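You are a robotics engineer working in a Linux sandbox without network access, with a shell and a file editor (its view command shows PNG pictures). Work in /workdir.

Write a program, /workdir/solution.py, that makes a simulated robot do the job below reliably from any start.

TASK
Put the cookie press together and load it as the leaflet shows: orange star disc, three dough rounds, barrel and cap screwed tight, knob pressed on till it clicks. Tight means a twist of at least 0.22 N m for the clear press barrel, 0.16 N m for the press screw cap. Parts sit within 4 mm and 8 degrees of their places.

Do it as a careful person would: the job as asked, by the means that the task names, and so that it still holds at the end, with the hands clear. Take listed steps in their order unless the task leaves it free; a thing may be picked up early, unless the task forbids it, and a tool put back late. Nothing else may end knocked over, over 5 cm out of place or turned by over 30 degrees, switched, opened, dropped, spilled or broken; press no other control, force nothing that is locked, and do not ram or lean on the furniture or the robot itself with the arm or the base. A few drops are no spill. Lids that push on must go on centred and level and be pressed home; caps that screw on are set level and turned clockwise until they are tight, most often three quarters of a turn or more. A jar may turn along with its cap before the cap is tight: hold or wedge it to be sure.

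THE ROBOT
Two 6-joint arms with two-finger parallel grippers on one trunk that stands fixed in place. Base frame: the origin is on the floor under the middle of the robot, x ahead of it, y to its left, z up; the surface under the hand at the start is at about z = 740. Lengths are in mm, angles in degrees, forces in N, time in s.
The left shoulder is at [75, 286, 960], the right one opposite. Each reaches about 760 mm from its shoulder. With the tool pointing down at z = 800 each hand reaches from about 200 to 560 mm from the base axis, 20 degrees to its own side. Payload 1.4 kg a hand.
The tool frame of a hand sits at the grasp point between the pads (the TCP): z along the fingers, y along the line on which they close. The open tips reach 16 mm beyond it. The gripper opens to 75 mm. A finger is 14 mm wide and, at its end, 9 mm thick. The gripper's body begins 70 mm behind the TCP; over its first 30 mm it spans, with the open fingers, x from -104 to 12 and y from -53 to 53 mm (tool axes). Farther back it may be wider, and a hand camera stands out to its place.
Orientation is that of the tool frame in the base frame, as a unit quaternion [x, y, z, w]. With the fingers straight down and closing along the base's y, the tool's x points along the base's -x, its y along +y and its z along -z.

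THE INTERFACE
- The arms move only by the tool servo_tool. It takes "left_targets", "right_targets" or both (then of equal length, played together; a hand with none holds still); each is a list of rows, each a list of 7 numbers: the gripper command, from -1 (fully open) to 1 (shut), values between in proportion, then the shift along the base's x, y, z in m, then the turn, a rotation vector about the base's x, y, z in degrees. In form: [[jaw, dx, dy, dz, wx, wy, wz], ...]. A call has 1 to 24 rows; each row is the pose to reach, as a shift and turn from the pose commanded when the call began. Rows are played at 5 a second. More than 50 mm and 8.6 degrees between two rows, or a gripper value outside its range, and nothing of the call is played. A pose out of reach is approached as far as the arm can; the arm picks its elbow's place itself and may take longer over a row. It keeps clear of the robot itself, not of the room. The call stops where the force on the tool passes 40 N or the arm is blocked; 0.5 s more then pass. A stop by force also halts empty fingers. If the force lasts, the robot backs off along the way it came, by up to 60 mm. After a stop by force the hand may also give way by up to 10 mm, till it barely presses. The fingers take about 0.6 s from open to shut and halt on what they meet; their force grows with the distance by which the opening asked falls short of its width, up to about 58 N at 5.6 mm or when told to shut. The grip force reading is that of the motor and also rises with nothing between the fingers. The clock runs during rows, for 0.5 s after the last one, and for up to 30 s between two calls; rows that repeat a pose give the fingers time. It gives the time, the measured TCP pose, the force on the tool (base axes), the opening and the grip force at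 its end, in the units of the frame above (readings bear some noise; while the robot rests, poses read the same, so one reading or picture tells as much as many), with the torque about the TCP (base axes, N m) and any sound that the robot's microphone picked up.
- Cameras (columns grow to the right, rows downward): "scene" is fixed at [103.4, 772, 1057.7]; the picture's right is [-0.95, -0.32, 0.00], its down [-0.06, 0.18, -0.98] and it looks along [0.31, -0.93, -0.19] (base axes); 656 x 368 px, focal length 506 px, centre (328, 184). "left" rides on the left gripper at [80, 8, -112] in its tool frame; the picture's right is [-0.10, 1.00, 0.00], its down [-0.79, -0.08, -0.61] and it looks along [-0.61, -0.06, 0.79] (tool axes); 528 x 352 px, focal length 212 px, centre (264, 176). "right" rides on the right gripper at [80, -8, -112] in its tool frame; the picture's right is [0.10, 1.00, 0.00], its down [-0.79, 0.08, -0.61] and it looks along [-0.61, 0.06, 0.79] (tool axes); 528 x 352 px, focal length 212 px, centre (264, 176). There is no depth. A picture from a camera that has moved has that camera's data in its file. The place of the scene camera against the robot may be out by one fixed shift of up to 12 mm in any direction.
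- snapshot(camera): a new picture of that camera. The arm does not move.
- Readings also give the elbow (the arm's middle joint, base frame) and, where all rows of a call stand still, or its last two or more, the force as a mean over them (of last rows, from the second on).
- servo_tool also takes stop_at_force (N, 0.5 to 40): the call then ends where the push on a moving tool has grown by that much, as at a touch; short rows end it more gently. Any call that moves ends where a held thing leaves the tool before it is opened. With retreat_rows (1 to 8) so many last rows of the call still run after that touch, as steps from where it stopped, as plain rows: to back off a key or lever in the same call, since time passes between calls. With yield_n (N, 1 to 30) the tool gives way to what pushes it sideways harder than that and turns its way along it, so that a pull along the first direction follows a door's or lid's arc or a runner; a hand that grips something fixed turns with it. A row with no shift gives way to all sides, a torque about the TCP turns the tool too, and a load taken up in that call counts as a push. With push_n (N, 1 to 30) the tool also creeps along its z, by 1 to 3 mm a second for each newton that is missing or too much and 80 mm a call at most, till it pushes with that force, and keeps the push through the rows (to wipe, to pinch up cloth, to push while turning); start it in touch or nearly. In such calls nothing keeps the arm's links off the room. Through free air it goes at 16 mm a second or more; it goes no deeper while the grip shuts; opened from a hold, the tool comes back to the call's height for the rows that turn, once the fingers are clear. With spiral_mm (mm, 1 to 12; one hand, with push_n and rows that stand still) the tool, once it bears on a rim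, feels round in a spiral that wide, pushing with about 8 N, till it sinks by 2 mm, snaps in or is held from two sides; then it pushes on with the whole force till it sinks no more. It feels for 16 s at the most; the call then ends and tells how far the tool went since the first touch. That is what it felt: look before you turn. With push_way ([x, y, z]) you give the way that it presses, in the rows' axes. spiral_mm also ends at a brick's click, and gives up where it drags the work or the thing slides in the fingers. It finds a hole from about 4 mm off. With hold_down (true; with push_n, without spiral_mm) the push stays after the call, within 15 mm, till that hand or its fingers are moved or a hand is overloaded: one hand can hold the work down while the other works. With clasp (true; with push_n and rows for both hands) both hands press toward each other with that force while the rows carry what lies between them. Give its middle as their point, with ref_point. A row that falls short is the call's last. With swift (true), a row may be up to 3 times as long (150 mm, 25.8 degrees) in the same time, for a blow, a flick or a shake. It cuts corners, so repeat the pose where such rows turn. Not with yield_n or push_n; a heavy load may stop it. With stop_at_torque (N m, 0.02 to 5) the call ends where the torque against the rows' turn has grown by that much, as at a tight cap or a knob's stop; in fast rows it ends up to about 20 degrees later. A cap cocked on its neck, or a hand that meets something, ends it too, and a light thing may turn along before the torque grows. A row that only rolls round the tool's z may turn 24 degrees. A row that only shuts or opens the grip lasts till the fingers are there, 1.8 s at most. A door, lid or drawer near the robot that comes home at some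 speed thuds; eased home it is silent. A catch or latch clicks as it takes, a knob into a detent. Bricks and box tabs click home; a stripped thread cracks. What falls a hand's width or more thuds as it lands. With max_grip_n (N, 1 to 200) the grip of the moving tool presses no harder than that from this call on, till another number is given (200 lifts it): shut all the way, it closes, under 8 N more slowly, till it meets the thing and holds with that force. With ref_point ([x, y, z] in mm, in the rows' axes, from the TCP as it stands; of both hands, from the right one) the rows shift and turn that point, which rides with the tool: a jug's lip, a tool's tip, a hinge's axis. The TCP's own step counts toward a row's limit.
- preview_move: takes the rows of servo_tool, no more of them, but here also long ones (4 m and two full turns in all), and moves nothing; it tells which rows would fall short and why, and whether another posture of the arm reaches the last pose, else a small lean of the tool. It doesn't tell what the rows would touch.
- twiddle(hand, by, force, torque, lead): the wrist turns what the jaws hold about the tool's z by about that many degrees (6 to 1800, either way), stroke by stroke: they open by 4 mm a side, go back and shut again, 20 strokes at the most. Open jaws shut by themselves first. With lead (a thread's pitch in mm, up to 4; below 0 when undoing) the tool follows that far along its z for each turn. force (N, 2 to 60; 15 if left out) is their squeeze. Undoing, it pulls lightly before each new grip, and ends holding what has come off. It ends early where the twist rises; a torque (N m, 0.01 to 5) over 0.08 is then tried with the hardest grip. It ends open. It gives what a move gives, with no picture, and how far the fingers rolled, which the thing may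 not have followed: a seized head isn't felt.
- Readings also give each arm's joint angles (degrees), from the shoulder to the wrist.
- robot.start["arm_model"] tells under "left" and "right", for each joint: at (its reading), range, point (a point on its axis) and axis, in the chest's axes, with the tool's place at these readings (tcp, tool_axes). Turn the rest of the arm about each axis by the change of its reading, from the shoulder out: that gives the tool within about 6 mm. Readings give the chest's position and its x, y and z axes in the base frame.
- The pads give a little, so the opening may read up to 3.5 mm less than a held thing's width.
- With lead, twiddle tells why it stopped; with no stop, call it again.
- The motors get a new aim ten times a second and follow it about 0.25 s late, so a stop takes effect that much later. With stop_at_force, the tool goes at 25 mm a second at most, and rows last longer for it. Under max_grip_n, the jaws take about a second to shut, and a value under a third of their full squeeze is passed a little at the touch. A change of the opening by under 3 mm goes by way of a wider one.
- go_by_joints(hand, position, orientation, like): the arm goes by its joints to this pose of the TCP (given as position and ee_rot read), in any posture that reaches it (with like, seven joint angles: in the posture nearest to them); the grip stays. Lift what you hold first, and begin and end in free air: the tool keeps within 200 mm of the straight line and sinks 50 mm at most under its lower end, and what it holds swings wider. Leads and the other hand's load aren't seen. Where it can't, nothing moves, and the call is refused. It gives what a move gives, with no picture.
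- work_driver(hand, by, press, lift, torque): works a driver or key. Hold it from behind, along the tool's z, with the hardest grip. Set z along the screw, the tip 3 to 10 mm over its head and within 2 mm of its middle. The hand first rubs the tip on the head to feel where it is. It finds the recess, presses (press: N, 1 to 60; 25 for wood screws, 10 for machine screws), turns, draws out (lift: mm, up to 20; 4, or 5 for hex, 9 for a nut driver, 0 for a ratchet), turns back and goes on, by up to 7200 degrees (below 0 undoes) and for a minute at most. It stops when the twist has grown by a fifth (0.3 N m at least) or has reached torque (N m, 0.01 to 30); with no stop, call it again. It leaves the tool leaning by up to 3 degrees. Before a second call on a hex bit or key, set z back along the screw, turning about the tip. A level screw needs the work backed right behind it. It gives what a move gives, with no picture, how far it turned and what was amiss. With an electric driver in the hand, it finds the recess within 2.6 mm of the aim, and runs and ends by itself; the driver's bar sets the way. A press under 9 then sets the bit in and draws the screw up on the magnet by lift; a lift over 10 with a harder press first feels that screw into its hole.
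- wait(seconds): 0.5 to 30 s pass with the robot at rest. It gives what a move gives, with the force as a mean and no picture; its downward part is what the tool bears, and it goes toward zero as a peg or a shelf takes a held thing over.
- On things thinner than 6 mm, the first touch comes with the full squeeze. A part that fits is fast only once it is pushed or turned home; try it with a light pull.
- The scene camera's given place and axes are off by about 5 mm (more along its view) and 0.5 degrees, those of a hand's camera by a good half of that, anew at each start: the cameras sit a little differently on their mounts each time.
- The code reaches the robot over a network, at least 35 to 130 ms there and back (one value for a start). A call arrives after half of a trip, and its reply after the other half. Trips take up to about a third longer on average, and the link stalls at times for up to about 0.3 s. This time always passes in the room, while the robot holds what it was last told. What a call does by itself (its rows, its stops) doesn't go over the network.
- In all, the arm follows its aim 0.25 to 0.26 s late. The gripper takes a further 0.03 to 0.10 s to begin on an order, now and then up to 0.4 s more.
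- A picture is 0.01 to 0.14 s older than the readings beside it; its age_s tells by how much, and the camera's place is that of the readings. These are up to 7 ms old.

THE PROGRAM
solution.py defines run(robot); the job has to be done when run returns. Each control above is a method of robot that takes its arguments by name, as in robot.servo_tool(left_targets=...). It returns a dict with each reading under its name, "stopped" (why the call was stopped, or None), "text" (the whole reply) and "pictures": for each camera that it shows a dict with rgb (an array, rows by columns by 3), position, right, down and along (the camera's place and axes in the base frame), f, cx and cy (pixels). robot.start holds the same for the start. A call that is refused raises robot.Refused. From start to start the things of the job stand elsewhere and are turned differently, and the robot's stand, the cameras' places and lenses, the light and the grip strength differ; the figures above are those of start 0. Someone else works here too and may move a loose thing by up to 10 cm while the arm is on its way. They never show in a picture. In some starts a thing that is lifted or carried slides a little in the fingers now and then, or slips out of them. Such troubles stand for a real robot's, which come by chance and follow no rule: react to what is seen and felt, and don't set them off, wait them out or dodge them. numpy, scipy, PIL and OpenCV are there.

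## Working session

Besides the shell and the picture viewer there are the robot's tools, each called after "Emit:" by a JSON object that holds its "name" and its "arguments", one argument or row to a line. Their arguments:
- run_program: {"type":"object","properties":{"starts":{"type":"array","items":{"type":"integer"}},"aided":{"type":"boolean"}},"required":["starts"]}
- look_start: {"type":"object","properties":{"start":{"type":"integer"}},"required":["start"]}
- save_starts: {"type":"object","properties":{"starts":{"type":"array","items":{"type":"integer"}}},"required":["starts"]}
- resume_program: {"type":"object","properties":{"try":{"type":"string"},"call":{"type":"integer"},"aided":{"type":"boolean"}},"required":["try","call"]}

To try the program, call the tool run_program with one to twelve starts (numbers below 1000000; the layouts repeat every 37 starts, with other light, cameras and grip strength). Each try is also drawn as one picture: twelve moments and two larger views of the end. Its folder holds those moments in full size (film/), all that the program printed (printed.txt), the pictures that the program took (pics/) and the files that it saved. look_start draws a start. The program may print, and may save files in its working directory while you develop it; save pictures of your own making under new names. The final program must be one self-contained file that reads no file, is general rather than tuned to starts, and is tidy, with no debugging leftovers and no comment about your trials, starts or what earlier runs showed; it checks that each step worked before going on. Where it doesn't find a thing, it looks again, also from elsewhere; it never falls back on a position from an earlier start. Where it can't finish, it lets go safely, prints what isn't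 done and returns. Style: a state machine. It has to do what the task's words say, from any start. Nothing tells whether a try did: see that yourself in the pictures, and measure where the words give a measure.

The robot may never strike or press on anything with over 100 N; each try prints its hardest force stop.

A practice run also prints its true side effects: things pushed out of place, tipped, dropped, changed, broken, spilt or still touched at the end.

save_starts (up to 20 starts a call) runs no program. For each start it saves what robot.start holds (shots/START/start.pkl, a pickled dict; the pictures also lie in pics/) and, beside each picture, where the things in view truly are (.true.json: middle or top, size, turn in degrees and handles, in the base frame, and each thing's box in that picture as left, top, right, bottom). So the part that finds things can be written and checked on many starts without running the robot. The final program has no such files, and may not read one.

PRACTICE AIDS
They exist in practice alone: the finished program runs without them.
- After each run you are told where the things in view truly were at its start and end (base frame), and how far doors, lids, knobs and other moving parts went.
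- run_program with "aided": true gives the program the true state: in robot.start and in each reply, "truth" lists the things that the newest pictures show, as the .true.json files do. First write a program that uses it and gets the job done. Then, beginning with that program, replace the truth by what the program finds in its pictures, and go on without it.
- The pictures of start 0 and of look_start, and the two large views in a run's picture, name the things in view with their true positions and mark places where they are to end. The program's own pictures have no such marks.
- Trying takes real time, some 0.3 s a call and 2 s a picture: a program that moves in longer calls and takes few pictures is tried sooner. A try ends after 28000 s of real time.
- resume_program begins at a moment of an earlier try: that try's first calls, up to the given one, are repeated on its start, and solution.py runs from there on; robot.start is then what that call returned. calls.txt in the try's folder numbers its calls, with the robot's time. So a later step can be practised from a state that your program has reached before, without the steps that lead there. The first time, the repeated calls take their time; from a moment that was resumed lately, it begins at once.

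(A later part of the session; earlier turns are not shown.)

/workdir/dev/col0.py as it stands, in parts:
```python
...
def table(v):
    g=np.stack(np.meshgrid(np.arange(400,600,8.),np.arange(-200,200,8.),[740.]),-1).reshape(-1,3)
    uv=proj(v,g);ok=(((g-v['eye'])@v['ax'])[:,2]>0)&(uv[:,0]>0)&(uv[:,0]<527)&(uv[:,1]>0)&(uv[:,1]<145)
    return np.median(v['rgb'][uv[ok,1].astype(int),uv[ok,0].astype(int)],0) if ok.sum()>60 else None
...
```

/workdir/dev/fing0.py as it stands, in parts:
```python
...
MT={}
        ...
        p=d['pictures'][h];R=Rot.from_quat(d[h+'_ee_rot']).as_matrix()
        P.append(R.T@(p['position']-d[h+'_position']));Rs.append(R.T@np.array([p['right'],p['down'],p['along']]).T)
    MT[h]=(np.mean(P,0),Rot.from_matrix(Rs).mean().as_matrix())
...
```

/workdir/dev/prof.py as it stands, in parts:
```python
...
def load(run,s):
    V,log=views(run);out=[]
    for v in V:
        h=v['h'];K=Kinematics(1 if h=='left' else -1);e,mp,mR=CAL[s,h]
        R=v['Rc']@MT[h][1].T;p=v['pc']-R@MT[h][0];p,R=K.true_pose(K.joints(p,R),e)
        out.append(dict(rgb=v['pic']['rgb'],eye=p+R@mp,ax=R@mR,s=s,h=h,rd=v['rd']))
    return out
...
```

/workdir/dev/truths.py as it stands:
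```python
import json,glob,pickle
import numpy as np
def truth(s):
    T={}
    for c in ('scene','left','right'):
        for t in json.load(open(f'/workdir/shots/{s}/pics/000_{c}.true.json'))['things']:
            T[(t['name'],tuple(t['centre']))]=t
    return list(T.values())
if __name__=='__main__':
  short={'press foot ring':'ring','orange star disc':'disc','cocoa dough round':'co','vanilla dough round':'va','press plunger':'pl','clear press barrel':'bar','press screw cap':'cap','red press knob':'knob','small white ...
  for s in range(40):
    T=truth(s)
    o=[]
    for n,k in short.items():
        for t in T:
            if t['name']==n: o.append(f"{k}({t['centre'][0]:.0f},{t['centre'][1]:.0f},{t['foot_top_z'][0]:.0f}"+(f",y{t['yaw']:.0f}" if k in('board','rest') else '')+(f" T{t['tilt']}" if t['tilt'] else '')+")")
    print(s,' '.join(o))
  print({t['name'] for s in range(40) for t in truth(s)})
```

```bash
cd /workdir; grep -n "MT" dev/fing0.py | head -5; cat > src/a_geometry.py <<'EOF'
"""Put the cookie press together and load it, with two arms and their hand cameras.

Lengths are in mm and angles in degrees. A pose is a point and a matrix whose columns are the
tool's axes. The arms' readings are somewhat off, so the program fits their errors to the parts
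it sees, and lines each carried part up with the press in one and the same picture.
"""
import itertools
import math

import cv2
import numpy as np
from scipy.spatial.transform import Rotation

TABLE = 740.0
AHEAD, LEFT, UP = np.eye(3)
DOWN = np.diag([-1.0, 1.0, -1.0])


class Trouble(Exception):
    """A step did not work out."""


# ---------------------------------------------------------------- geometry

def turn(vector):
    """The rotation matrix of a rotation vector."""
    x, y, z = (math.radians(v) for v in vector)
    angle = math.sqrt(x * x + y * y + z * z) + 1e-12
    cross = np.array([[0, -z, y], [z, 0, -x], [-y, x, 0]]) / angle
    return np.eye(3) + math.sin(angle) * cross + (1 - math.cos(angle)) * cross @ cross


def turn_of(matrix):
    return Rotation.from_matrix(matrix).as_rotvec(degrees=True)


def attitude(yaw, pitch=0.0):
    """Tool axes with the fingers pitched from straight down toward the direction yaw."""
    return turn([0, 0, yaw]) @ turn([0, -pitch, 0]) @ DOWN


def bearing(vector):
    return math.degrees(math.atan2(vector[1], vector[0]))


def apart(a, b):
    """Distance as seen from above."""
    return math.hypot(a[0] - b[0], a[1] - b[1])


def about(axis, angle):
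    """A rotation about x, y or z."""
    c, s = math.cos(math.radians(angle)), math.sin(math.radians(angle))
    rows = ([[1, 0, 0], [0, c, -s], [0, s, c]], [[c, 0, s], [0, 1, 0], [-s, 0, c]],
            [[c, -s, 0], [s, c, 0], [0, 0, 1]])
    return np.array(rows[axis])


class Kinematics:
    """One arm's links, and the errors that lie between its readings and its true pose.

    The errors are a shift and a lean of its base, six joint offsets and the sag of three joints.
    """

    LOW = np.array([-148.0, -88, 2, -88, 2, -118])
    HIGH = np.array([173.0, 118, 160, 88, 178, 118])
    UPPER, FORE, FORE_UP, WRIST, HAND, HAND_OUT = 264.0, 245.0, 60.0, 74.05, 166.3, 44.05
    USUAL = np.array([0.0] * 12 + [0.04, 0.05, 0.45])
    SPREAD = np.array([6, 6, 4, 0.6, 0.6, 0.1] + [0.8, 1, 1, 1.5, 1.5, 1.5] + [0.04, 0.12, 0.25])

    def __init__(self, side):
        self.side = side
        self.base = np.array([60.0, 300.0 * side, 960.0])
        self.errors = self.USUAL.copy()

    def chain(self, q):
        """Tool point, tool axes and the places of the joints for these joint angles."""
        s = self.side
        plane = about(2, -s * q[0])
        shoulder = self.base + plane[:, 0] * 20
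        elbow = shoulder + plane @ about(1, q[1])[:, 2] * self.UPPER
        fore = plane @ about(1, q[1] + q[2] - 90)
        wrist = elbow + fore @ [self.FORE, 0, self.FORE_UP]
        link = fore @ about(1, q[3])
        knuckle = wrist + link[:, 0] * self.WRIST
        axes = (link @ about(2, s * (q[4] - 90)) @ about(0, -s * q[5]))[:, ::-1] * [-1, 1, 1]
        tcp = knuckle + axes @ [self.HAND_OUT, 0, self.HAND]
        return tcp, axes, (shoulder, elbow, wrist, knuckle)

    def joints(self, tcp, axes):
        """The inverse of chain; None out of reach."""
        s = self.side
        knuckle = tcp - axes @ [self.HAND_OUT, 0, self.HAND] - self.base
        heading = bearing(knuckle)
        local = about(2, -heading) @ axes
        swing = math.degrees(math.asin(max(-1, min(1, local[1, 2]))))
        pitch = math.atan2(-local[2, 2], local[0, 2])
        out = math.hypot(knuckle[0], knuckle[1]) - 20 - self.WRIST * math.cos(pitch)
        up = knuckle[2] + self.WRIST * math.sin(pitch)
        span, fore = math.hypot(out, up), math.hypot(self.FORE, self.FORE_UP)
        if not 60 < span < self.UPPER + fore:
            return None
        lift = math.acos((self.UPPER**2 + span**2 - fore**2) / (2 * self.UPPER * span))
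        upper = math.atan2(out, up) - lift
        lower = math.atan2(self.FORE_UP, self.FORE) - math.atan2(
            up - self.UPPER * math.cos(upper), out - self.UPPER * math.sin(upper))
        rest = (about(1, math.degrees(pitch)) @ about(2, swing)).T @ local[:, 1]
        return np.array([-s * heading, math.degrees(upper), math.degrees(lower - upper) + 90,
                         math.degrees(pitch - lower), 90 + s * swing, -s * bearing(rest[1:])])

    def true_pose(self, q, errors=None):
        errors = self.errors if errors is None else errors
        _, axes, (shoulder, elbow, wrist, knuckle) = self.chain(q)
        weights = [(14.0, (shoulder + elbow) / 2), (10.0, (elbow + wrist) / 2),
                   (6.0, knuckle), (9.0, knuckle + axes[:, 2] * 75)]
        outward = (shoulder - self.base) / 20
        bent = q + errors[6:12]
        for k, joint in enumerate((shoulder, elbow, wrist)):
            moment = sum(weight * (at - joint) for weight, at in weights[k:]) @ outward / 1000
            bent[k + 1] += errors[12 + k] * moment
        tcp, axes, _ = self.chain(bent)
        lean = turn(errors[3:6])
        return self.base + errors[:3] + lean @ (tcp - self.base), lean @ axes

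    def solve(self, tcp, axes, rounds=3):
        """The joint readings at which the tool truly has this pose; None out of reach."""
        aim, aim_axes = tcp, axes
        for _ in range(rounds):
            q = self.joints(aim, aim_axes)
            if q is None:
                return None
            got, got_axes = self.true_pose(q)
            aim, aim_axes = aim + tcp - got, axes @ got_axes.T @ aim_axes
        return self.joints(aim, aim_axes)

    def slack(self, q):
        """How far the joints are from their limits."""
        return -90.0 if q is None else float(min((q - self.LOW).min(), (self.HIGH - q).min()))


EOF
cat > src/b_shapes.py <<'EOF'
# ---------------------------------------------------------------- the parts

class Shape:
    """A body of revolution, with heights counted from its foot.

    solids are tubes (inner radius, outer radius, from, to), rims the circles (radius, height)
    that show as edges, and walls the see-through tubes.
    """

    def __init__(self, solids, rims, walls=()):
        self.solids, self.rims, self.walls = list(solids), list(rims), list(walls)
        self.radius = max(tube[1] for tube in self.solids)
        self.height = max(tube[3] for tube in self.solids)

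    def stacked(self, other, height):
        def raised(tubes):
            return [(a, b, low + height, high + height) for a, b, low, high in tubes]
        return Shape(self.solids + raised(other.solids),
                     self.rims + [(r, z + height) for r, z in other.rims],
                     self.walls + raised(other.walls))


class Body:
    """A shape at a place."""

    def __init__(self, shape, foot, axes=np.eye(3)):
        self.shape, self.foot, self.axes = shape, np.array(foot, float), axes

    @property
    def middle(self):
        return self.foot + self.axes[:, 2] * self.shape.height / 2

    @property
    def tilt(self):
        return math.degrees(math.acos(min(1, self.axes[2, 2])))

    def moved(self, twist):
        """Shifted by the twist's first half and turned about the middle by its second."""
        rotation = turn(twist[3:])
        foot = self.middle + twist[:3] + rotation @ (self.foot - self.middle)
        return Body(self.shape, foot, rotation @ self.axes)

    def placed(self, origin, axes):
        """This body, given in a frame at that pose, in the frame around it."""
        return Body(self.shape, origin + axes @ self.foot, axes @ self.axes)

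    def within(self, origin, axes):
        return Body(self.shape, (self.foot - origin) @ axes, axes.T @ self.axes)

    def circle(self, radius, height, count):
        angles = np.arange(count) * 2 * np.pi / count
        outward = np.column_stack([np.cos(angles), np.sin(angles), 0 * angles])
        return self.foot + (radius * outward + height * UP) @ self.axes.T

    def hides(self, points, eye):
        start = (points - self.foot) @ self.axes
        ray = (eye - self.foot) @ self.axes - start + 1e-6
        nearest = -(start * ray)[:, :2].sum(1) / (ray[:, :2] ** 2).sum(1)
        hidden = np.zeros(len(points), bool)
        for inner, outer, low, high in self.shape.solids:
            ends = np.sort((np.array([[low + 1], [high - 1]]) - start[:, 2]) / ray[:, 2], 0).clip(0, 1)
            along = np.vstack([ends, nearest.clip(*ends)])
            off = np.linalg.norm(start[:, :2] + along[..., None] * ray[:, :2], axis=2)
            hidden |= (ends[1] > ends[0]) & (off[2] < outer - 1) & (off[:2].max(0) > inner + 1)
        return hidden

    def contour(self, eye):
        """Points on the edges that show from the eye, and the edges' directions there."""
        axis, points, tangents = self.axes[:, 2], [], []
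        for radius, height in self.shape.rims:
            circle = self.circle(radius, height, int(16 + 1.4 * radius))
            points.append(circle)
            tangents.append(np.cross(axis, circle - self.foot) / radius)
        x, y, _ = (eye - self.foot) @ self.axes
        for _, radius, low, high in self.shape.solids + self.shape.walls:
            if high - low > 8 and math.hypot(x, y) > 2 * radius:
                heights = np.arange(low + 2.5, high - 2, 3.5)[:, None]
                for side in (-1, 1):
                    angle = math.atan2(y, x) + side * math.acos(radius / math.hypot(x, y))
                    offset = self.axes @ [radius * math.cos(angle), radius * math.sin(angle), 0]
                    points.append(self.foot + offset + heights * axis)
                    tangents.append(0 * heights + axis)
        points, tangents = np.vstack(points), np.vstack(tangents)
        shows = ~self.hides(points, eye)
        return points[shows], tangents[shows]


class Kind:
    """A sort of part and how it looks.

    marks are the level circles by which it is first spotted. Its colour, taken on the circle
    patch, is log(red / green), log(green / blue) and log brightness, all against the table's.
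    It stands this high above the table, give or take the doubt.
    """

    def __init__(self, name, shape, marks, patch, colour, shade=0.3, stands=0.0, doubt=0.2):
        self.name, self.shape, self.marks, self.patch = name, shape, marks, patch
        self.colour = np.array(colour)
        self.spread = np.append(0.06 + 0.25 * np.abs(colour[:2]), shade)
        self.level, self.doubt = TABLE + stands, doubt

    def likeness(self, colours):
        off = (((colours - self.colour) / self.spread) ** 2).sum(-1)
        return 1 / (1 + (off / 6) ** 2)


DISC_SHAPE = Shape([(0, 24, 0, 5)], [(23.7, 4.6), (23.7, 0.2)])
DOUGH_SHAPE = Shape([(0, 20, 0, 24)], [(19.7, 23.5), (19.7, 0.5)])
DISC, BLUE, YELLOW = (
    Kind(name, DISC_SHAPE, [(23.7, 4.6)], (20, 5), colour, stands=18, doubt=0.4)
    for name, colour in (("orange disc", (0.56, 0.7, 0.33)), ("blue disc", (-0.4, -0.47, 0)),
                         ("yellow disc", (0.15, 1.05, 0.32))))
COCOA, VANILLA = (
    Kind(name, DOUGH_SHAPE, [(19.7, 23.5)], (12, 24), colour, stands=2, doubt=4)
    for name, colour in (("cocoa round", (0.31, 0.28, -0.67)), ("vanilla round", (0.1, 0.28, 0.32))))
KNOB = Kind("knob", Shape([(0, 11, 0, 14), (0, 18, 14, 24), (0, 14, 24, 28)],
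                          [(11, 0.3), (17.6, 14), (17.7, 24), (13.7, 28)]),
            [(17.7, 24)], (10, 28), (1.03, 0.11, 0.18))
CAP = Kind("cap", Shape([(6, 29, 0, 16)], [(28.5, 15.7), (29, 0.3), (8, 17), (6, 14.5)]),
           [(28.5, 15.7), (7, 16)], (18, 17), (0.02, 0.04, 0), shade=0.5)
RING = Kind("ring", Shape([(24.7, 29, 0, 23), (20, 26, 0, 8)],
                          [(26.2, 24), (24.7, 22), (28.5, 23.3), (29, 0), (20, 7.7)]),
            [(25.5, 23), (28.5, 23.3)], (24, 24), (0, 0, -0.1), shade=0.6)
PLUNGER = Kind("plunger", Shape([(0, 20.5, 0, 10), (0, 5.5, 10, 78), (0, 4, 78, 90)],
                                [(20.4, 9.6), (20.4, 0.3), (5.5, 10), (5.5, 77.7), (3.7, 89.5)]),
               [(20.4, 9.6)], (14, 10), (0.02, 0.04, 0.28), shade=0.15)
BARREL = Kind("barrel", Shape([(21.3, 24, 0, 13), (21.3, 24, 75, 95)],
                              [(21.6, 94.7), (23.7, 94.7), (23.8, 75), (21.3, 75), (21.2, 13),
                               (24, 13), (24, 1)], [(21.3, 24, 13, 75)]),
              [(22.5, 94.7), (21.2, 13)], (22.6, 95), (0.01, 0.03, 0.2))
VIVID = (DISC, BLUE, YELLOW, KNOB)
PLAIN = (COCOA, COCOA, VANILLA, CAP, RING, PLUNGER, BARREL)


EOF
cat > src/c_vision.py <<'EOF'
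# ---------------------------------------------------------------- pictures

CELL = 2.0
GRID = np.stack(np.meshgrid(np.arange(150, 850, CELL), np.arange(-420, 460, CELL), [0.0],
                            indexing="ij"), -1)[:, :, 0].astype(np.float32)

# Tool x, distance outward from the pad, and tool z, along a finger's edges as its camera sees them.
FINGER_EDGES = ([(7.16, 1.94, 14), (8.27, 6.19, -15.04), (9.83, 19.56, -51.12), (13.19, 18.1, -58)],
                [(-7.93, 0, 13), (-36.9, 0, -30)])
FINGER_CORNERS = np.array([(7, 0, 16), (7, 3, 16), (-8, 0, 16), (-8, 3, 16), (10, 21, -51),
                           (-62, 0, -58), (13, 0, -58), (13, 21, -58)], float)
PALM_CORNERS = np.array(list(itertools.product((-60, 14), (-56, 56), (-58, -104))), float)


def on_finger(points, side, width):
    return (np.array(points, float) + [0, width / 2, 0]) * [1, side, 1]


def edge_field(image, scale=1):
    """Edge strength from 0 to 1, as a vector at twice the angle of the edge's normal."""
    image = cv2.resize(image.astype(np.float32), None, fx=scale, fy=scale, interpolation=cv2.INTER_CUBIC)
    image = cv2.GaussianBlur(image, (0, 0), 0.55 * scale)
    gx, gy = (cv2.Sobel(image, -1, k, 1 - k, scale=scale / 8) for k in (1, 0))
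    xx, yy, xy = (cv2.transform(a, np.full((1, 3), 1 / 3)) for a in (gx * gx, gy * gy, gx * gy))
    size = np.sqrt(xx + yy) + 1e-3
    norm = size * (cv2.dilate(size, np.ones((2 * scale + 1,) * 2)) + 4)
    return np.dstack([(xx - yy) / norm, 2 * xy / norm])


def sample(image, pixels):
    pixels = np.asarray(pixels, np.float32) - 0.5
    return cv2.remap(image, pixels, None, cv2.INTER_LINEAR)


def disk(radius):
    reach = int(radius / CELL)
    x, y = np.mgrid[-reach:reach + 1, -reach:reach + 1]
    return (np.hypot(x, y) <= radius / CELL).astype(np.uint8)


def annulus(radius):
    """Weights on a circle in the grid, and twice the angle round it."""
    reach = int(radius / CELL) + 2
    y, x = np.mgrid[-reach:reach + 1, -reach:reach + 1]
    weights = np.exp(-((np.hypot(x, y) - radius / CELL) / 0.7) ** 2)
    return weights / weights.sum(), 2 * np.arctan2(y, x)


def distance_from(point):
    return np.hypot(GRID[..., 0] - point[0], GRID[..., 1] - point[1])


def shifts(*pairs):
    """Twists that shift along each direction by its span."""
    return np.array([[*(span * np.asarray(way)), 0, 0, 0] for way, span in pairs])


def leans(*pairs):
    return np.roll(shifts(*pairs), 3, axis=1)


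class View:
    """A picture of a hand camera, and where it was taken from."""

    def __init__(self, hand, picture):
        self.hand, self.rgb, self.width = hand, picture["rgb"], hand.width
        self.focal, self.centre = picture["f"], np.array([picture["cx"], picture["cy"]])
        self.told = (np.array(picture["position"]),
                     np.column_stack([picture[key] for key in ("right", "down", "along")]))
        self.load, self.white, self.sightings = hand.load, None, []
        self.locate()
        self.free = np.ones(self.rgb.shape[:2], np.uint8)
        for corners in [PALM_CORNERS] + [on_finger(FINGER_CORNERS, s, self.width) for s in (-1, 1)]:
            pixels = self.project(self.tcp + corners @ self.tool.T)
            cv2.fillConvexPoly(self.free, cv2.convexHull(pixels.astype(np.int32)), 0)
        self.free = cv2.erode(self.free, np.ones((9, 9)))

    def locate(self):
        """Work out the camera's true pose by what is known of the arm's errors."""
        point, axes = self.hand.told_mount
        tool = self.told[1] @ axes.T
        self.q = self.hand.arm.joints(self.told[0] - tool @ point, tool)
        self.tcp, self.tool = self.hand.arm.true_pose(self.q)
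        self.eye, self.axes = self.tcp + self.tool @ self.hand.eye, self.tool @ axes

    def project(self, points):
        local = (points - self.eye) @ self.axes
        return self.centre + self.focal * local[..., :2] / np.maximum(local[..., 2:], 1)

    def shows(self, points, past_fingers=False):
        """Which points lie in the picture and are not behind the gripper or its load."""
        pixels = self.project(points)
        free = np.ones_like(self.free) if past_fingers else self.free
        shown = sample(free, pixels[None])[0] > 0
        if self.load is not None and not past_fingers:
            shown &= ~self.load.placed(self.tcp, self.tool).hides(points, self.eye)
        return shown

    def table_colour(self):
        """The median colour of the middle of the table; None if little of it shows."""
        points = GRID[100:230:4, 90:330:4].reshape(-1, 3) + TABLE * UP
        points = points[self.shows(points)]
        if len(points) > 100:
            return np.median(sample(self.rgb, self.project(points)[None])[0], axis=0)
        return None

    def tint(self, colours):
        logs = np.log((colours + np.float32(8)) / np.float32(self.white + 8))
        red, green, blue = np.moveaxis(logs, -1, 0)
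        return np.stack([red - green, green - blue, np.maximum(np.maximum(red, green), blue)], -1)

    def likeness(self, kind, body, past_fingers=False):
        """How well the colour on this body agrees with that of its kind, from 0 to 1."""
        points = body.circle(*kind.patch, 24)
        points = points[self.shows(points, past_fingers) & ~body.hides(points, self.eye)]
        if len(points) < 6:
            return 0.0
        colours = sample(self.rgb, self.project(points)[None])[0]
        return float(kind.likeness(self.tint(np.median(colours, axis=0))))

    def overhead(self, height):
        """The picture as if the level at this height were seen from above, and what shows of it."""
        pixels = self.project(GRID + np.float32(height * UP))
        return sample(self.rgb, pixels), sample(self.free, pixels)

    def evidence(self, kind):
        """A map of how much each place looks like a part of this kind, and a map of its weight."""
        score, weight = 1.0, 1.0
        for radius, height in kind.marks:
            image, shown = self.overhead(kind.level + height)
            field = edge_field(image) * cv2.erode(shown, np.ones((3, 3)))[..., None]
            ring, angle = annulus(radius)
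            share = cv2.filter2D(shown.astype(np.float32), -1, ring)
            found = (cv2.filter2D(field[..., 0], -1, ring * np.cos(angle))
                     + cv2.filter2D(field[..., 1], -1, ring * np.sin(angle)))
            score = score * cv2.dilate(found.clip(0) / np.maximum(share, 0.7), np.ones((2, 2)))
            weight = weight * (share > 0.7)
        image, _ = self.overhead(kind.level + kind.patch[1])
        colour = cv2.filter2D(kind.likeness(self.tint(image)), -1, annulus(kind.patch[0])[0])
        away = np.hypot(distance_from(self.eye), self.eye[2] - TABLE)
        return score ** (1 / len(kind.marks)) * colour, weight * np.minimum(1, (300 / away) ** 2)

    def align(self, points, tangents, motions, masked=True):
        """How much of each motion, from -1 to 1, lays these edge points best on the picture's edges.

        Also gives the mean edge strength found.
        """
        pixels = self.project(points)
        way = self.project(points + 0.1 * tangents) - pixels
        angle = 2 * np.arctan2(way[:, 1], way[:, 0])
        normals = -np.column_stack([np.cos(angle), np.sin(angle)]) / len(points)
        reach = np.array([np.abs(self.project(points + m) - pixels).max() for m in motions])
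        low = np.maximum(pixels.min(0) - reach.sum() - 6, 0).astype(int)
        high = (pixels.max(0) + reach.sum() + 6).astype(int)
        crop = np.s_[low[1]:high[1], low[0]:high[0]]
        field = edge_field(self.rgb[crop], 2)
        if masked:
            field *= self.free[crop].repeat(2, 0).repeat(2, 1)[..., None]

        def scores(amounts):
            moved = np.float32(points) + np.tensordot(np.float32(amounts), np.float32(motions), 1)
            return np.tensordot(sample(field, (self.project(moved) - low) * 2), normals, 2)

        counts = np.ceil(reach / max(0.9, np.prod(2 * reach + 1) ** (1 / len(reach)) / 12000 ** (1 / len(reach))))
        grid = np.array(list(itertools.product(*(np.linspace(-1, 1, 2 * int(n) + 1) for n in counts))))
        best = grid[np.argmax(scores(grid) - 0.02 * (grid**2).sum(1))]
        around = np.array(list(itertools.product((0, -1, 1), repeat=len(motions)))) / counts
        for step in np.repeat([0.6, 0.3, 0.15, 0.07], 3):
            found = scores(best + step * around)
            best = best + step * around[found.argmax()]
        return best, float(found.max())

    def fit(self, body, twists, others=(), held=False):
        """Move a body, by up to these twists, till it matches the picture.

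        Gives the moved body and its mean edge strength, which is 0 if too little of it shows.
        """
        for scale in (1, 0.2):
            points, tangents = body.contour(self.eye)
            shown = self.shows(points, held)
            for other in others:
                shown &= ~other.hides(points, self.eye)
            if shown.mean() < (0.3 if self.load else 0.6) or shown.sum() < 30:
                return body, 0.0
            points, tangents = points[shown], tangents[shown]
            motions = [t[:3] + np.cross(np.radians(t[3:]), points - body.middle) for t in twists * scale]
            amounts, score = self.align(points, tangents, np.array(motions), not held)
            body = body.moved(amounts @ twists * scale)
        return body, score

    def finger_offset(self):
        """How far the fingers appear from where they are expected, in tool axes."""
        points, tangents = [], []
        for side, edge in itertools.product((-1, 1), FINGER_EDGES):
            corners = on_finger(edge, side, self.width) @ self.tool.T + self.tcp
            for a, b in zip(corners, corners[1:]):
                points += list(np.linspace(a, b, int(np.linalg.norm(b - a) / 2.5) + 2)[1:-1])
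                tangents += [(b - a) / np.linalg.norm(b - a)] * (len(points) - len(tangents))
        motions = 8 * self.tool.T[:, None] * np.ones((len(points), 1))
        amounts, score = self.align(np.array(points), np.array(tangents), motions, masked=False)
        return 8 * amounts, score


EOF
```

```text
4:MT={}
10:    MT[h]=(np.mean(P,0),Rot.from_matrix(Rs).mean().as_matrix())
11:    if __name__=='__main__': print(h,MT[h][0],np.array2string(MT[h][1].T,precision=4), np.mean([d[h+'_gripper_width'] for d in D]))
13:  for h in MT:
15:    pc,Rc=MT[h]
```

```bash
cd /workdir; cat > src/d_world.py <<'EOF'
# ---------------------------------------------------------------- what stands where

class Thing:
    """A part for as long as it stands at one place."""

    def __init__(self, kind, body):
        self.kind, self.body = kind, body
        self.level, self.doubt = kind.level, kind.doubt


def level_shifts(span):
    return shifts((AHEAD, span), (LEFT, span))


class World:
    """The things on the table, fitted together with the arms' errors to all pictures."""

    SURE = 0.25

    def __init__(self, arms):
        self.arms, self.things, self.views = arms, [], []

    def others(self, thing):
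        return [other.body for other in self.things if other is not thing]

    def match(self, view, kind, body, span, others=()):
        """The body fitted to a picture, and how surely it is a part of that kind."""
        body, strength = view.fit(body, level_shifts(span), others)
        return body, strength and strength * view.likeness(kind, body)

    def sight(self, view, thing, span=4.0):
        """Look for a thing near its place in one picture and note where it shows."""
        body, quality = self.match(view, thing.kind, thing.body, span, self.others(thing))
        if quality < self.SURE:
            return None
        view.sightings.append((thing, view.project(body.middle), body.shape.height / 2))
        return body

    def search(self, kind, views, slack=3.0, region=True):
        """The likeliest place of a part: how sure it is, and its body in each view that shows it."""
        maps = [view.evidence(kind) for view in views]
        total = sum(cv2.dilate(np.float32(score * (weight > 0)), disk(slack)) * weight for score, weight in maps)
        total *= region / (sum(weight for _, weight in maps) + 0.3)
        for other in self.others(None):
            total[distance_from(other.foot) < other.shape.radius + kind.shape.radius - 6] = 0
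        best = 0.0, {}
        for _ in range(4):
            peak = np.unravel_index(total.argmax(), total.shape)
            if total[peak] <= best[0] / 2:
                break
            away = distance_from(GRID[peak])
            bodies, merit, count = {}, 0.0, 0.3
            for view, (score, weight) in zip(views, maps):
                if weight[peak] > 0:
                    nearby = score * (weight > 0) * (away <= slack + CELL)
                    foot = GRID[np.unravel_index(nearby.argmax(), away.shape)] + kind.level * UP
                    body, quality = self.match(view, kind, Body(kind.shape, foot), 4)
                    merit, count = merit + quality * weight[peak], count + (quality > 0) * weight[peak]
                    if quality > self.SURE:
                        bodies[view] = body
            best = max(best, (merit / count, bodies), key=lambda found: found[0])
            total[away < 25 + slack] = 0
        return best

    def find(self, kind, views, slack=3.0, region=True):
        """Search for a part and enter it among the things; None if it doesn't show."""
        quality, bodies = self.search(kind, views, slack, region)
        if quality < 0.8 * self.SURE or not bodies:
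            return None
        thing = Thing(kind, Body(kind.shape, np.median([b.foot for b in bodies.values()], axis=0)))
        self.things.append(thing)
        for view, body in bodies.items():
            view.sightings.append((thing, view.project(body.middle), body.shape.height / 2))
        return thing

    def adjust(self, tolerances=(2.0, 2.0)):
        """Least squares for the arms' errors and the things' places; misfits past the tolerance count less."""
        views = [view for view in self.views if view.sightings]
        things = list(dict.fromkeys(s[0] for view in views for s in view.sightings))
        size = len(Kinematics.USUAL)
        first = {owner: size * k for k, owner in enumerate(self.arms)}
        first.update({thing: size * len(self.arms) + 3 * k for k, thing in enumerate(things)})
        for tolerance in tolerances:
            weights = np.concatenate([arm.SPREAD for arm in self.arms]
                                     + [[100, 100, thing.doubt] for thing in things]) ** -2.0
            wanted = np.concatenate([arm.USUAL - arm.errors for arm in self.arms]
                                    + [(thing.level - thing.body.foot[2]) * UP for thing in things])
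            normal, pull = np.diag(weights), weights * wanted
            for view in views:
                slopes, misses, spread = self.linearise(view, first, len(pull), tolerance)
                weighted = np.linalg.solve(spread, slopes)
                normal += slopes.T @ weighted
                pull += misses @ weighted
            step = np.linalg.solve(normal, pull)
            for arm in self.arms:
                arm.errors = arm.errors + step[first[arm]:][:size]
            for thing in things:
                thing.body = thing.body.moved(np.append(step[first[thing]:][:3], np.zeros(3)))
            for view in self.views:
                view.locate()

    @staticmethod
    def linearise(view, first, size, tolerance):
        """A picture's misfits, their slopes against the unknowns, and their covariance."""
        slopes = np.zeros((2 * len(view.sightings), size))
        by_pose, misses, noise = [], [], []
        for k, (thing, pixel, height) in enumerate(view.sightings):
            point = thing.body.foot + height * UP
            x, y, z = (point - view.eye) @ view.axes
            by_point = view.focal / z * np.array([[1, 0, -x / z], [0, 1, -y / z]]) @ view.axes.T
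            slopes[2 * k:2 * k + 2, first[thing]:first[thing] + 3] = by_point
            by_pose.append(np.hstack([-by_point, np.radians(np.cross(by_point, point - view.eye))]))
            miss = pixel - view.project(point)
            blur = math.hypot(0.3, (0.2 + 0.2 * thing.doubt) * view.focal / z)
            misses += list(miss)
            noise += [blur**2 * (1 + miss @ miss / tolerance**2) ** 2] * 2
        by_pose, start = np.vstack(by_pose), first[view.hand.arm]
        slopes[:, start:start + view.slopes.shape[1]] = by_pose @ view.slopes
        wobble = by_pose * np.repeat([0.4, 0.1], 3)
        return slopes, np.array(misses), np.diag(noise) + wobble @ wobble.T

    def take_stock(self):
        """Fit the arms' errors to the vivid parts, then find all the parts afresh."""
        self.forget()
        for kind in VIVID:
            self.find(kind, self.views, slack=30)
        self.adjust((100, 30, 10, 5, 3))
        for kind in (COCOA, COCOA, VANILLA):
            self.find(kind, self.views, slack=8)
        self.adjust((10, 5, 3))
        self.forget()
        for kind in VIVID + PLAIN:
            self.find(kind, self.views)
            self.adjust((3,))
        self.adjust()

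    def forget(self):
        self.things = []
        for view in self.views:
            view.sightings = []


EOF
python3 - <<'EOF'
import re
s=open('/workdir/src/c_vision.py').read()
s=s.replace('''        self.locate()
        self.free''','''        self.locate()
        self.slopes = np.column_stack([self.shift_by(error) for error in np.eye(len(hand.arm.errors))])
        self.free''')
s=s.replace('''    def project(self, points):''','''    def shift_by(self, error):
        """How the camera shifts and turns with an error of the arm."""
        tcp, tool = self.hand.arm.true_pose(self.q, self.hand.arm.errors + 0.1 * error)
        return 10 * np.append(tcp + tool @ self.hand.eye - self.eye, turn_of(tool @ self.tool.T))

    def project(self, points):''')
open('/workdir/src/c_vision.py','w').write(s)
EOF
cat > dev/build.sh <<'EOF'
cd /workdir; cat src/[a-z]_*.py > dev/press.py
EOF
sh dev/build.sh
cat > dev/tsurvey.py <<'EOF'
import sys,time,pickle; sys.path.insert(0,'/workdir/dev')
from press import *
from truths import truth
from fing0 import MT
np.set_printoptions(precision=1,suppress=True,linewidth=170)
NAMES={'orange disc':'orange','blue disc':'blue cl','yellow disc':'yellow fl','cocoa round':'cocoa','vanilla round':'vanilla','knob':'press knob','cap':'screw cap','ring':'foot ring','plunger':'plunger','barrel':'barrel'}
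class H:
    def __init__(s,n): s.name=n;s.arm=Kinematics(1 if n=='left' else -1);s.width=75;s.load=None;s.told_mount=MT[n];s.eye=MT[n][0].copy()
def world(run,verbose=True):
    log=pickle.load(open(f'/workdir/runs/{run}/log.pkl','rb'));Hs={n:H(n) for n in('left','right')};W=World([h.arm for h in Hs.values()])
    for n,k,o in log:
        if 'left_position' in o: last=o
        for c,p in o['pictures'].items():
            if c!='scene': Hs[c].width=last[c+'_gripper_width'];W.views.append(View(Hs[c],p))
    for h in Hs.values():
        V=[v for v in W.views if v.hand is h];F=[v.finger_offset() for v in V];O=np.array([f[0] for f in F])
        if verbose: print(h.name,'finger',np.median(O,0),'sd',O.std(0).round(2),round(np.mean([f[1] for f in F]),2),end=' | ')
        h.eye=h.eye-np.median(O,0)
        T=[v.table_colour() for v in V];w=np.median([t for t in T if t is not None],0)
        for v,t in zip(V,T): v.locate();v.white=w*(1 if t is None else np.clip(t[1]/w[1],.8,1.25))
    return W,Hs
if __name__=='__main__':
  for s in map(int,sys.argv[1:]):
    t0=time.time();W,Hs=world(f'018_start{s}');W.take_stock();print('\n',s,'%.0fs'%(time.time()-t0),end=' ')
    T=truth(s)
    for t in W.things:
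        c=min([x['centre'] for x in T if NAMES[t.kind.name] in x['name']] or [[0,0,0]],key=lambda c:apart(c,t.body.foot))
        r=[np.linalg.norm(p-v.project(t.body.middle)) for v in W.views for (u,p,h) in v.sightings if u is t]
        print(f"{t.kind.name[:3]}{t.body.middle-c} n{len(r)} r{np.median(r):.1f}",end=' ')
    print('\n  ',len(W.things),[h.arm.errors for h in Hs.values()])
EOF
python3 dev/tsurvey.py 1 3
```

```text
left finger [0.1 2.5 3.2] sd [0.1 0.  0.2] 0.83 | right finger [ 2.3  2.7 -0.2] sd [0.1 0.  0.3] 0.76 | 
 1 55s ora[3.8 2.5 0.6] n12 r0.5 blu[ 3.7  3.7 -0. ] n15 r0.5 yel[4.4 2.5 0.6] n7 r0.7 kno[ 2.8  4.9 -0. ] n12 r0.4 coc[ 5.   4.6 -1. ] n13 r0.7 coc[ 7.9  3.  -3. ] n7 r0.6 van[ 5.1  2.4 -0.8] n8 r0.7 cap[6.5 6.4 0. ] n11 r0.7 rin[ 6.3  3.4 -0.4] n11 r0.6 plu[2.3 3.5 0. ] n6 r0.4 bar[7.5 6.  0.5] n4 r0.3 
   11 [array([ 3.7, -1.1, -2.1, -0. , -0.8,  0. , -0.4,  0. ,  0.2, -0.2,  0.6,  0.9,  0.1,  0. ,  0.3]), array([-3.7,  1.1, -0.9, -0.2, -0.9,  0. ,  0.4,  0.1, -0. , -2.7, -0.1,  1. ,  0.1, -0. ,  0.3])]
left finger [1.4 0.9 2.6] sd [0.1 0.  0.3] 0.79 | right finger [-1.6 -1.7  3.4] sd [0.1 0.  0.2] 0.8 | 
 3 55s ora[-8.1 -2.6  0.5] n11 r0.5 blu[-9.1 -3.6  0. ] n8 r0.4 yel[-7.4 -2.1  0.7] n14 r0.6 kno[-8.8 -3.6  0. ] n7 r0.4 coc[-8.7 -2.  -1.4] n9 r0.5 coc[-8.9 -2.8 -1.3] n9 r0.5 van[-10.7  -3.6  -0.5] n6 r0.5 cap[-8.9 -2.8 -0. ] n7 r0.3 rin[-8.1 -2.2 -0.6] n14 r0.6 plu[-8.6 -2.2  0.2] n11 r0.5 bar[-9.4 -2.6  0.5] n6 r0.3 
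   11 [array([-0.9,  0.1, -1. ,  0. , -0.6, -0. ,  0.1,  0.3,  0.1,  1.2, -0.5,  0.1,  0. ,  0. ,  0.3]), array([ 0.9, -0.1,  0.1,  0.1, -0.5, -0. , -0.1,  0.3,  0.3,  1.9,  0.8, -0.1,  0. ,  0.1,  0.3])]
```

```bash
cd /workdir; python3 -m cProfile -s tottime dev/tsurvey.py 2 | head -32 | cut -c1-400
```

```text
left finger [-2.3  0.6  1.7] sd [0.1 0.  0.4] 0.79 | right finger [ 0.6 -1.5 -1.9] sd [0.1 0.  0.2] 0.8 | 
 2 52s ora[4.8 4.9 0.5] n11 r0.6 blu[2.8 5.9 0. ] n9 r0.4 yel[5.6 4.8 0.7] n11 r0.6 kno[4.8 4.5 0. ] n10 r0.4 coc[11.2  4.9  0.6] n9 r0.5 coc[ 7.5  4.2 -0.8] n12 r0.7 van[10.4  6.2 -1.1] n11 r0.5 cap[ 7.  10.5  0. ] n8 r0.6 rin[ 7.3  5.4 -0.4] n11 r0.5 plu[1.9 7.9 0.1] n8 r0.3 bar[4.  6.7 0.4] n4 r0.9 
   11 [array([ 7. , -0.1, -2.1, -0.2, -0.3,  0. , -0.4,  0.2, -0.1,  0.3,  1.2,  3.3,  0. ,  0. ,  0.3]), array([-7. ,  0.1, -2.7,  0.1, -0.1,  0. ,  1.2, -0.4, -0.9, -4.1,  1.5,  2.3,  0.1, -0. ,  0.3])]
         1907705 function calls (1891291 primitive calls) in 53.755 seconds

   Ordered by: internal time

   ncalls  tottime  percall  cumtime  percall filename:lineno(function)
     1296   13.545    0.010   13.545    0.010 {filter2D}
    14147   10.500    0.001   10.500    0.001 press.py:366(project)
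      288    2.654    0.009   38.109    0.132 press.py:406(evidence)
    10699    2.543    0.000    2.543    0.000 {remap}
      595    2.037    0.003    3.242    0.005 press.py:242(likeness)
      398    1.763    0.004    1.763    0.004 press.py:323(distance_from)
      966    1.654    0.002    4.695    0.005 press.py:293(edge_field)
      595    1.391    0.002    1.768    0.003 press.py:387(tint)
    14179    1.353    0.000    1.353    0.000 {method 'reduce' of 'numpy.ufunc' objects}
      624    1.333    0.002   11.716    0.019 press.py:401(overhead)
     1590    1.225    0.001    1.225    0.001 {dilate}
     8190    1.117    0.000    6.301    0.001 press.py:440(scores)
    58063    0.946    0.000    0.946    0.000 {built-in method numpy.asarray}
    16380    0.881    0.000    1.204    0.000 numeric.py:1002(tensordot)
     1932    0.803    0.000    0.803    0.000 {Sobel}
      966    0.663    0.001    0.663    0.001 {GaussianBlur}
    10699    0.632    0.000    4.096    0.000 press.py:304(sample)
     2898    0.520    0.000    0.520    0.000 {transform}
       18    0.476    0.026   46.565    2.587 press.py:522(search)
      306    0.473    0.002    1.545    0.005 press.py:525(<genexpr>)
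      630    0.455    0.001    8.660    0.014 press.py:423(align)
      966    0.385    0.000    0.385    0.000 {resize}
      596    0.319    0.001    0.323    0.001 shape_base.py:380(stack)
    25116    0.260    0.000    0.260    0.000 {built-in method numpy.array}
```

```bash
cd /workdir; python3 - <<'EOF'
s=open('src/c_vision.py').read()
a=s.index('CELL = 2.0');b=s.index('# Tool x, distance')
s=s[:a]+'CELL = 2.5\n\n'+s[b:]
a=s.index('def distance_from');b=s.index('def shifts')
s=s[:a]+'''class Grid:
    """Cells on the table, all over the work area or only round a point; rows run along x."""

    def __init__(self, around=(0, 0), reach=1000):
        self.x = np.arange(max(150, around[0] - reach), min(860, around[0] + reach), CELL, np.float32)
        self.y = np.arange(max(-400, around[1] - reach), min(440, around[1] + reach), CELL, np.float32)

    def distance_from(self, point):
        return np.sqrt((self.x[:, None] - float(point[0])) ** 2 + (self.y - float(point[1])) ** 2)

    def peak(self, values):
        """The cell with the highest value, and its place on the table."""
        row, column = np.unravel_index(values.argmax(), values.shape)
        return (row, column), np.array([self.x[row], self.y[column], TABLE], float)

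    def read(self, values, points):
        rows = ((points[..., 0] - self.x[0]) / CELL).round().astype(int).clip(0, len(self.x) - 1)
        columns = ((points[..., 1] - self.y[0]) / CELL).round().astype(int).clip(0, len(self.y) - 1)
        return values[rows, columns]


'''+s[b:]
s=s.replace('''    return weights / weights.sum(), 2 * np.arctan2(y, x)''','''    return np.float32(weights / weights.sum()), np.float32(2 * np.arctan2(y, x))''')
s=s.replace('''        points = GRID[100:230:4, 90:330:4].reshape(-1, 3) + TABLE * UP
''','''        points = np.array(list(itertools.product(range(350, 610, 8), range(-240, 240, 8), [TABLE])))
''')
a=s.index('    def overhead');b=s.index('    def align')
s=s[:a]+'''    def overhead(self, grid, height):
        """The level at this height as if seen from above, and what shows of it."""
        corner = np.array([grid.x[0], grid.y[0], height]) - self.eye
        lens = np.array([[self.focal, 0, self.centre[0] - 0.5], [0, self.focal, self.centre[1] - 0.5], UP])
        warp = lens @ self.axes.T @ np.column_stack([CELL * LEFT, CELL * AHEAD, corner])
        image, shown = (cv2.warpPerspective(source, warp, (len(grid.y), len(grid.x)),
                                            flags=cv2.WARP_INVERSE_MAP | cv2.INTER_LINEAR)
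                        for source in (self.rgb, self.free))
        rows, columns = np.ogrid[:len(grid.x), :len(grid.y)]
        shown[warp[2, 0] * columns + warp[2, 1] * rows < -warp[2, 2]] = 0
        return image, cv2.erode(shown, np.ones((3, 3))).astype(np.float32)

    def evidence(self, kind, grid):
        """A map of how much each place looks like a part of this kind, and a map of its weight."""
        score, weight = 1.0, 1.0
        for radius, height in kind.marks:
            image, shown = self.overhead(grid, kind.level + height)
            field = edge_field(image) * shown[..., None]
            ring, angle = annulus(radius)
            share = cv2.filter2D(shown, -1, ring)
            found = (cv2.filter2D(field[..., 0], -1, ring * np.cos(angle))
                     + cv2.filter2D(field[..., 1], -1, ring * np.sin(angle)))
            score = score * cv2.dilate(found.clip(0) / np.maximum(share, 0.7), np.ones((2, 2)))
            weight = (share > 0.7) * np.float32(weight)
        image, _ = self.overhead(grid, kind.level + kind.patch[1])
        colour = cv2.filter2D(kind.likeness(self.tint(image)), -1, annulus(kind.patch[0])[0])
        away = grid.distance_from(self.eye) ** 2 + float(self.eye[2] - TABLE) ** 2
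        return score ** (1 / len(kind.marks)) * colour * weight, weight * np.minimum(1, 300**2 / away)

'''+s[b:]
s=s.replace('''        local = (points - self.eye) @ self.axes
        return self.centre + self.focal * local[..., :2] / np.maximum(local[..., 2:], 1)''','''        x, y, z = self.axes.T @ (points - self.eye).reshape(-1, 3).T
        scale = self.focal / np.maximum(z, 1)
        pixels = np.column_stack([self.centre[0] + scale * x, self.centre[1] + scale * y])
        return pixels.reshape(*points.shape[:-1], 2)''')
s=s.replace('''        counts = np.ceil(reach / max(0.9, np.prod(2 * reach + 1) ** (1 / len(reach)) / 12000 ** (1 / len(reach))))
''','''        counts = np.ceil(reach / max(0.9, (np.prod(2 * reach + 1) / 10000) ** (1 / len(reach))))
''')
open('src/c_vision.py','w').write(s)
s=open('src/b_shapes.py').read()
s=s.replace('''        self.colour = np.array(colour)
        self.spread = np.append(0.06 + 0.25 * np.abs(colour[:2]), shade)''','''        self.colour = np.float32(colour)
        self.spread = np.float32([*(0.06 + 0.25 * np.abs(colour[:2])), shade])''')
s=s.replace("off = (((colours - self.colour) / self.spread) ** 2).sum(-1)","off = (colours - self.colour) ** 2 @ self.spread**-2")
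open('src/b_shapes.py','w').write(s)
s=open('src/d_world.py').read()
a=s.index('    def search');b=s.index('    def adjust')
s=s[:a]+'''    def search(self, kind, views, grid, slack):
        """The likeliest place of a part: how sure it is, and its body in each view that shows it."""
        maps = [view.evidence(kind, grid) for view in views]
        total = sum(cv2.dilate(score, disk(slack)) * weight for score, weight in maps)
        total /= sum(weight for _, weight in maps) + 0.3
        for other in self.others(None):
            total[grid.distance_from(other.foot) < other.shape.radius + kind.shape.radius - 6] = 0
        best = 0.0, {}
        for _ in range(4):
            cell, place = grid.peak(total)
            if total[cell] <= 0.05 + best[0] / 2:
                break
            away = grid.distance_from(place)
            bodies, merit, count = {}, 0.0, 0.3
            for view, (score, weight) in zip(views, maps):
                if weight[cell] > 0:
                    foot = grid.peak((score + 1) * (away <= slack + CELL))[1] + (kind.level - TABLE) * UP
                    body, quality = self.match(view, kind, Body(kind.shape, foot), 4, self.others(None))
                    merit, count = merit + quality * weight[cell], count + (quality > 0) * weight[cell]
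                    if quality > self.SURE:
                        bodies[view] = body
            best = max(best, (merit / count, bodies), key=lambda found: found[0])
            total[away < 25 + slack] = 0
        return best

    def find(self, kind, views, grid=Grid(), slack=3.0):
        """Search for a part and enter it among the things; None if it doesn't show."""
        quality, bodies = self.search(kind, views, grid, slack)
        if quality < 0.8 * self.SURE or not bodies:
            return None
        thing = Thing(kind, Body(kind.shape, np.median([b.foot for b in bodies.values()], axis=0)))
        self.things.append(thing)
        for view, body in bodies.items():
            view.sightings.append((thing, view.project(body.middle), body.shape.height / 2))
        return thing

'''+s[b:]
a=s.index('    def take_stock')
s=s[:a]+'''    def take_stock(self):
        """Fit the arms' errors to the vivid parts, then find the others by the mended poses."""
        for kind in VIVID:
            self.find(kind, self.views, slack=30)
        self.adjust((100, 30, 10, 5, 3))
        for kind in PLAIN:
            self.find(kind, self.views, slack=5)
            self.adjust((5,))
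        for view in self.views:
            view.sightings = []
            for thing in self.things:
                self.sight(view, thing)
        self.adjust()


'''
open('src/d_world.py','w').write(s)
s=open('dev/tsurvey.py').read()
s=s.replace("t0=time.time();W,Hs","Q=[];t0=time.time();W,Hs").replace("if __name__","""_s=World.search
def search(*a):
    r=_s(*a);Q.append(round(float(r[0]),2));return r
Q=[];World.search=search
if __name__""")
a=s.index('    T=truth(s)\n')
s=s[:a]+'''    T=truth(s);A=np.array([t.body.middle for t in W.things])
    B=np.array([min([x['centre'] for x in T if NAMES[t.kind.name] in x['name']] or [[0,0,0]],key=lambda c:apart(c,t.body.foot)) for t in W.things])
    za,zb=A[:,0]+1j*A[:,1],B[:,0]+1j*B[:,1];k=np.vdot(za-za.mean(),zb-zb.mean())/np.vdot(za-za.mean(),za-za.mean());e=abs((za-za.mean())*k/abs(k)+zb.mean()-zb)
    print(len(A),'scale %.4f rot %.1f'%(abs(k),np.degrees(np.angle(k))),'err',e,'dz',(A-B)[4:7,2],'n',[sum(u is t for v in W.views for u,_,_ in v.sightings) for t in W.things],'\\n   Q',Q)
    pickle.dump((W,Hs),open(f'/workdir/tmp/W{s}.pkl','wb'))
'''
open('dev/tsurvey.py','w').write(s)
EOF
sh dev/build.sh; export OMP_NUM_THREADS=1; (python3 dev/tsurvey.py 1 2 3 4 > tmp/a.txt &  python3 dev/tsurvey.py 7 9 13 21 > tmp/b.txt; wait); cat tmp/a.txt tmp/b.txt | grep -v finger
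```

```text
 1 26s 11 scale 1.0029 rot -0.6 err [0.8 0.5 0.5 1.  0.3 0.5 0.1 0.8 0.7 0.5 1.1] dz [-0.9 -2.4 -0.8] n [12, 15, 7, 12, 13, 7, 8, 11, 12, 6, 4] 
   Q [0.54, 0.59, 0.63, 0.42, 0.55, 0.46, 0.57, 0.48, 0.48, 0.48, 0.42]
 2 27s 11 scale 1.0080 rot -0.8 err [1.1 2.1 1.2 1.4 1.9 1.5 1.3 2.8 0.7 2.1 1.6] dz [ 0.9 -0.3 -0.8] n [11, 10, 12, 10, 10, 15, 11, 9, 11, 8, 7] 
   Q [0.4, 0.33, 0.48, 0.47, 0.55, 0.52, 0.57, 0.35, 0.44, 0.36, 0.34]
 3 24s 11 scale 1.0026 rot 0.2 err [0.3 1.1 0.8 0.4 0.6 0.5 1.7 0.3 0.5 0.3 0.6] dz [-1.7 -1.3 -0.6] n [11, 11, 15, 8, 9, 11, 7, 10, 14, 11, 7] 
   Q [0.56, 0.59, 0.64, 0.47, 0.59, 0.58, 0.51, 0.44, 0.47, 0.47, 0.34]
 4 20s 11 scale 1.0038 rot 0.0 err [0.5 0.5 1.  1.4 1.4 0.7 1.6 0.5 2.  0.1 1.3] dz [ 0.9 -1.1 -0.1] n [11, 12, 3, 12, 4, 11, 8, 13, 12, 12, 7] 
   Q [0.53, 0.59, 0.51, 0.49, 0.46, 0.45, 0.45, 0.49, 0.4, 0.45, 0.37]
 7 25s 11 scale 1.0528 rot 18.0 err [106.3 297.4 178.4  66.1  57.9  39.3  36.6  29.2  64.   89.3 110.8] dz [-0.6 -4.  -1.2] n [11, 13, 6, 4, 11, 5, 7, 10, 12, 11, 14] 
   Q [0.56, 0.6, 0.57, 0.54, 0.54, 0.47, 0.56, 0.54, 0.46, 0.39, 0.44]
 9 26s 11 scale 1.1735 rot 11.0 err [ 90.5 407.8 251.5 104.5  30.6  60.   54.9  63.1  89.7 119.1  67.2] dz [ 0.9  0.2 -0.2] n [14, 13, 11, 15, 5, 13, 7, 14, 7, 10, 11] 
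   Q [0.51, 0.52, 0.55, 0.43, 0.54, 0.52, 0.45, 0.39, 0.39, 0.44, 0.47]
 13 24s 11 scale 1.0036 rot 0.4 err [0.8 0.6 0.5 1.  0.5 0.7 0.8 1.7 0.1 0.7 1. ] dz [-0.2 -1.  -0.8] n [7, 8, 7, 5, 13, 10, 14, 9, 4, 11, 11] 
   Q [0.49, 0.53, 0.58, 0.26, 0.53, 0.46, 0.6, 0.42, 0.37, 0.42, 0.42]
 21 20s 11 scale 1.0038 rot 0.1 err [0.9 0.4 0.6 1.3 0.5 0.8 1.3 0.1 0.6 0.4 0.7] dz [-0.2 -0.9 -4.8] n [8, 8, 7, 12, 10, 12, 3, 15, 5, 10, 2] 
   Q [0.53, 0.55, 0.55, 0.49, 0.52, 0.48, 0.32, 0.54, 0.48, 0.45, 0.42]
```

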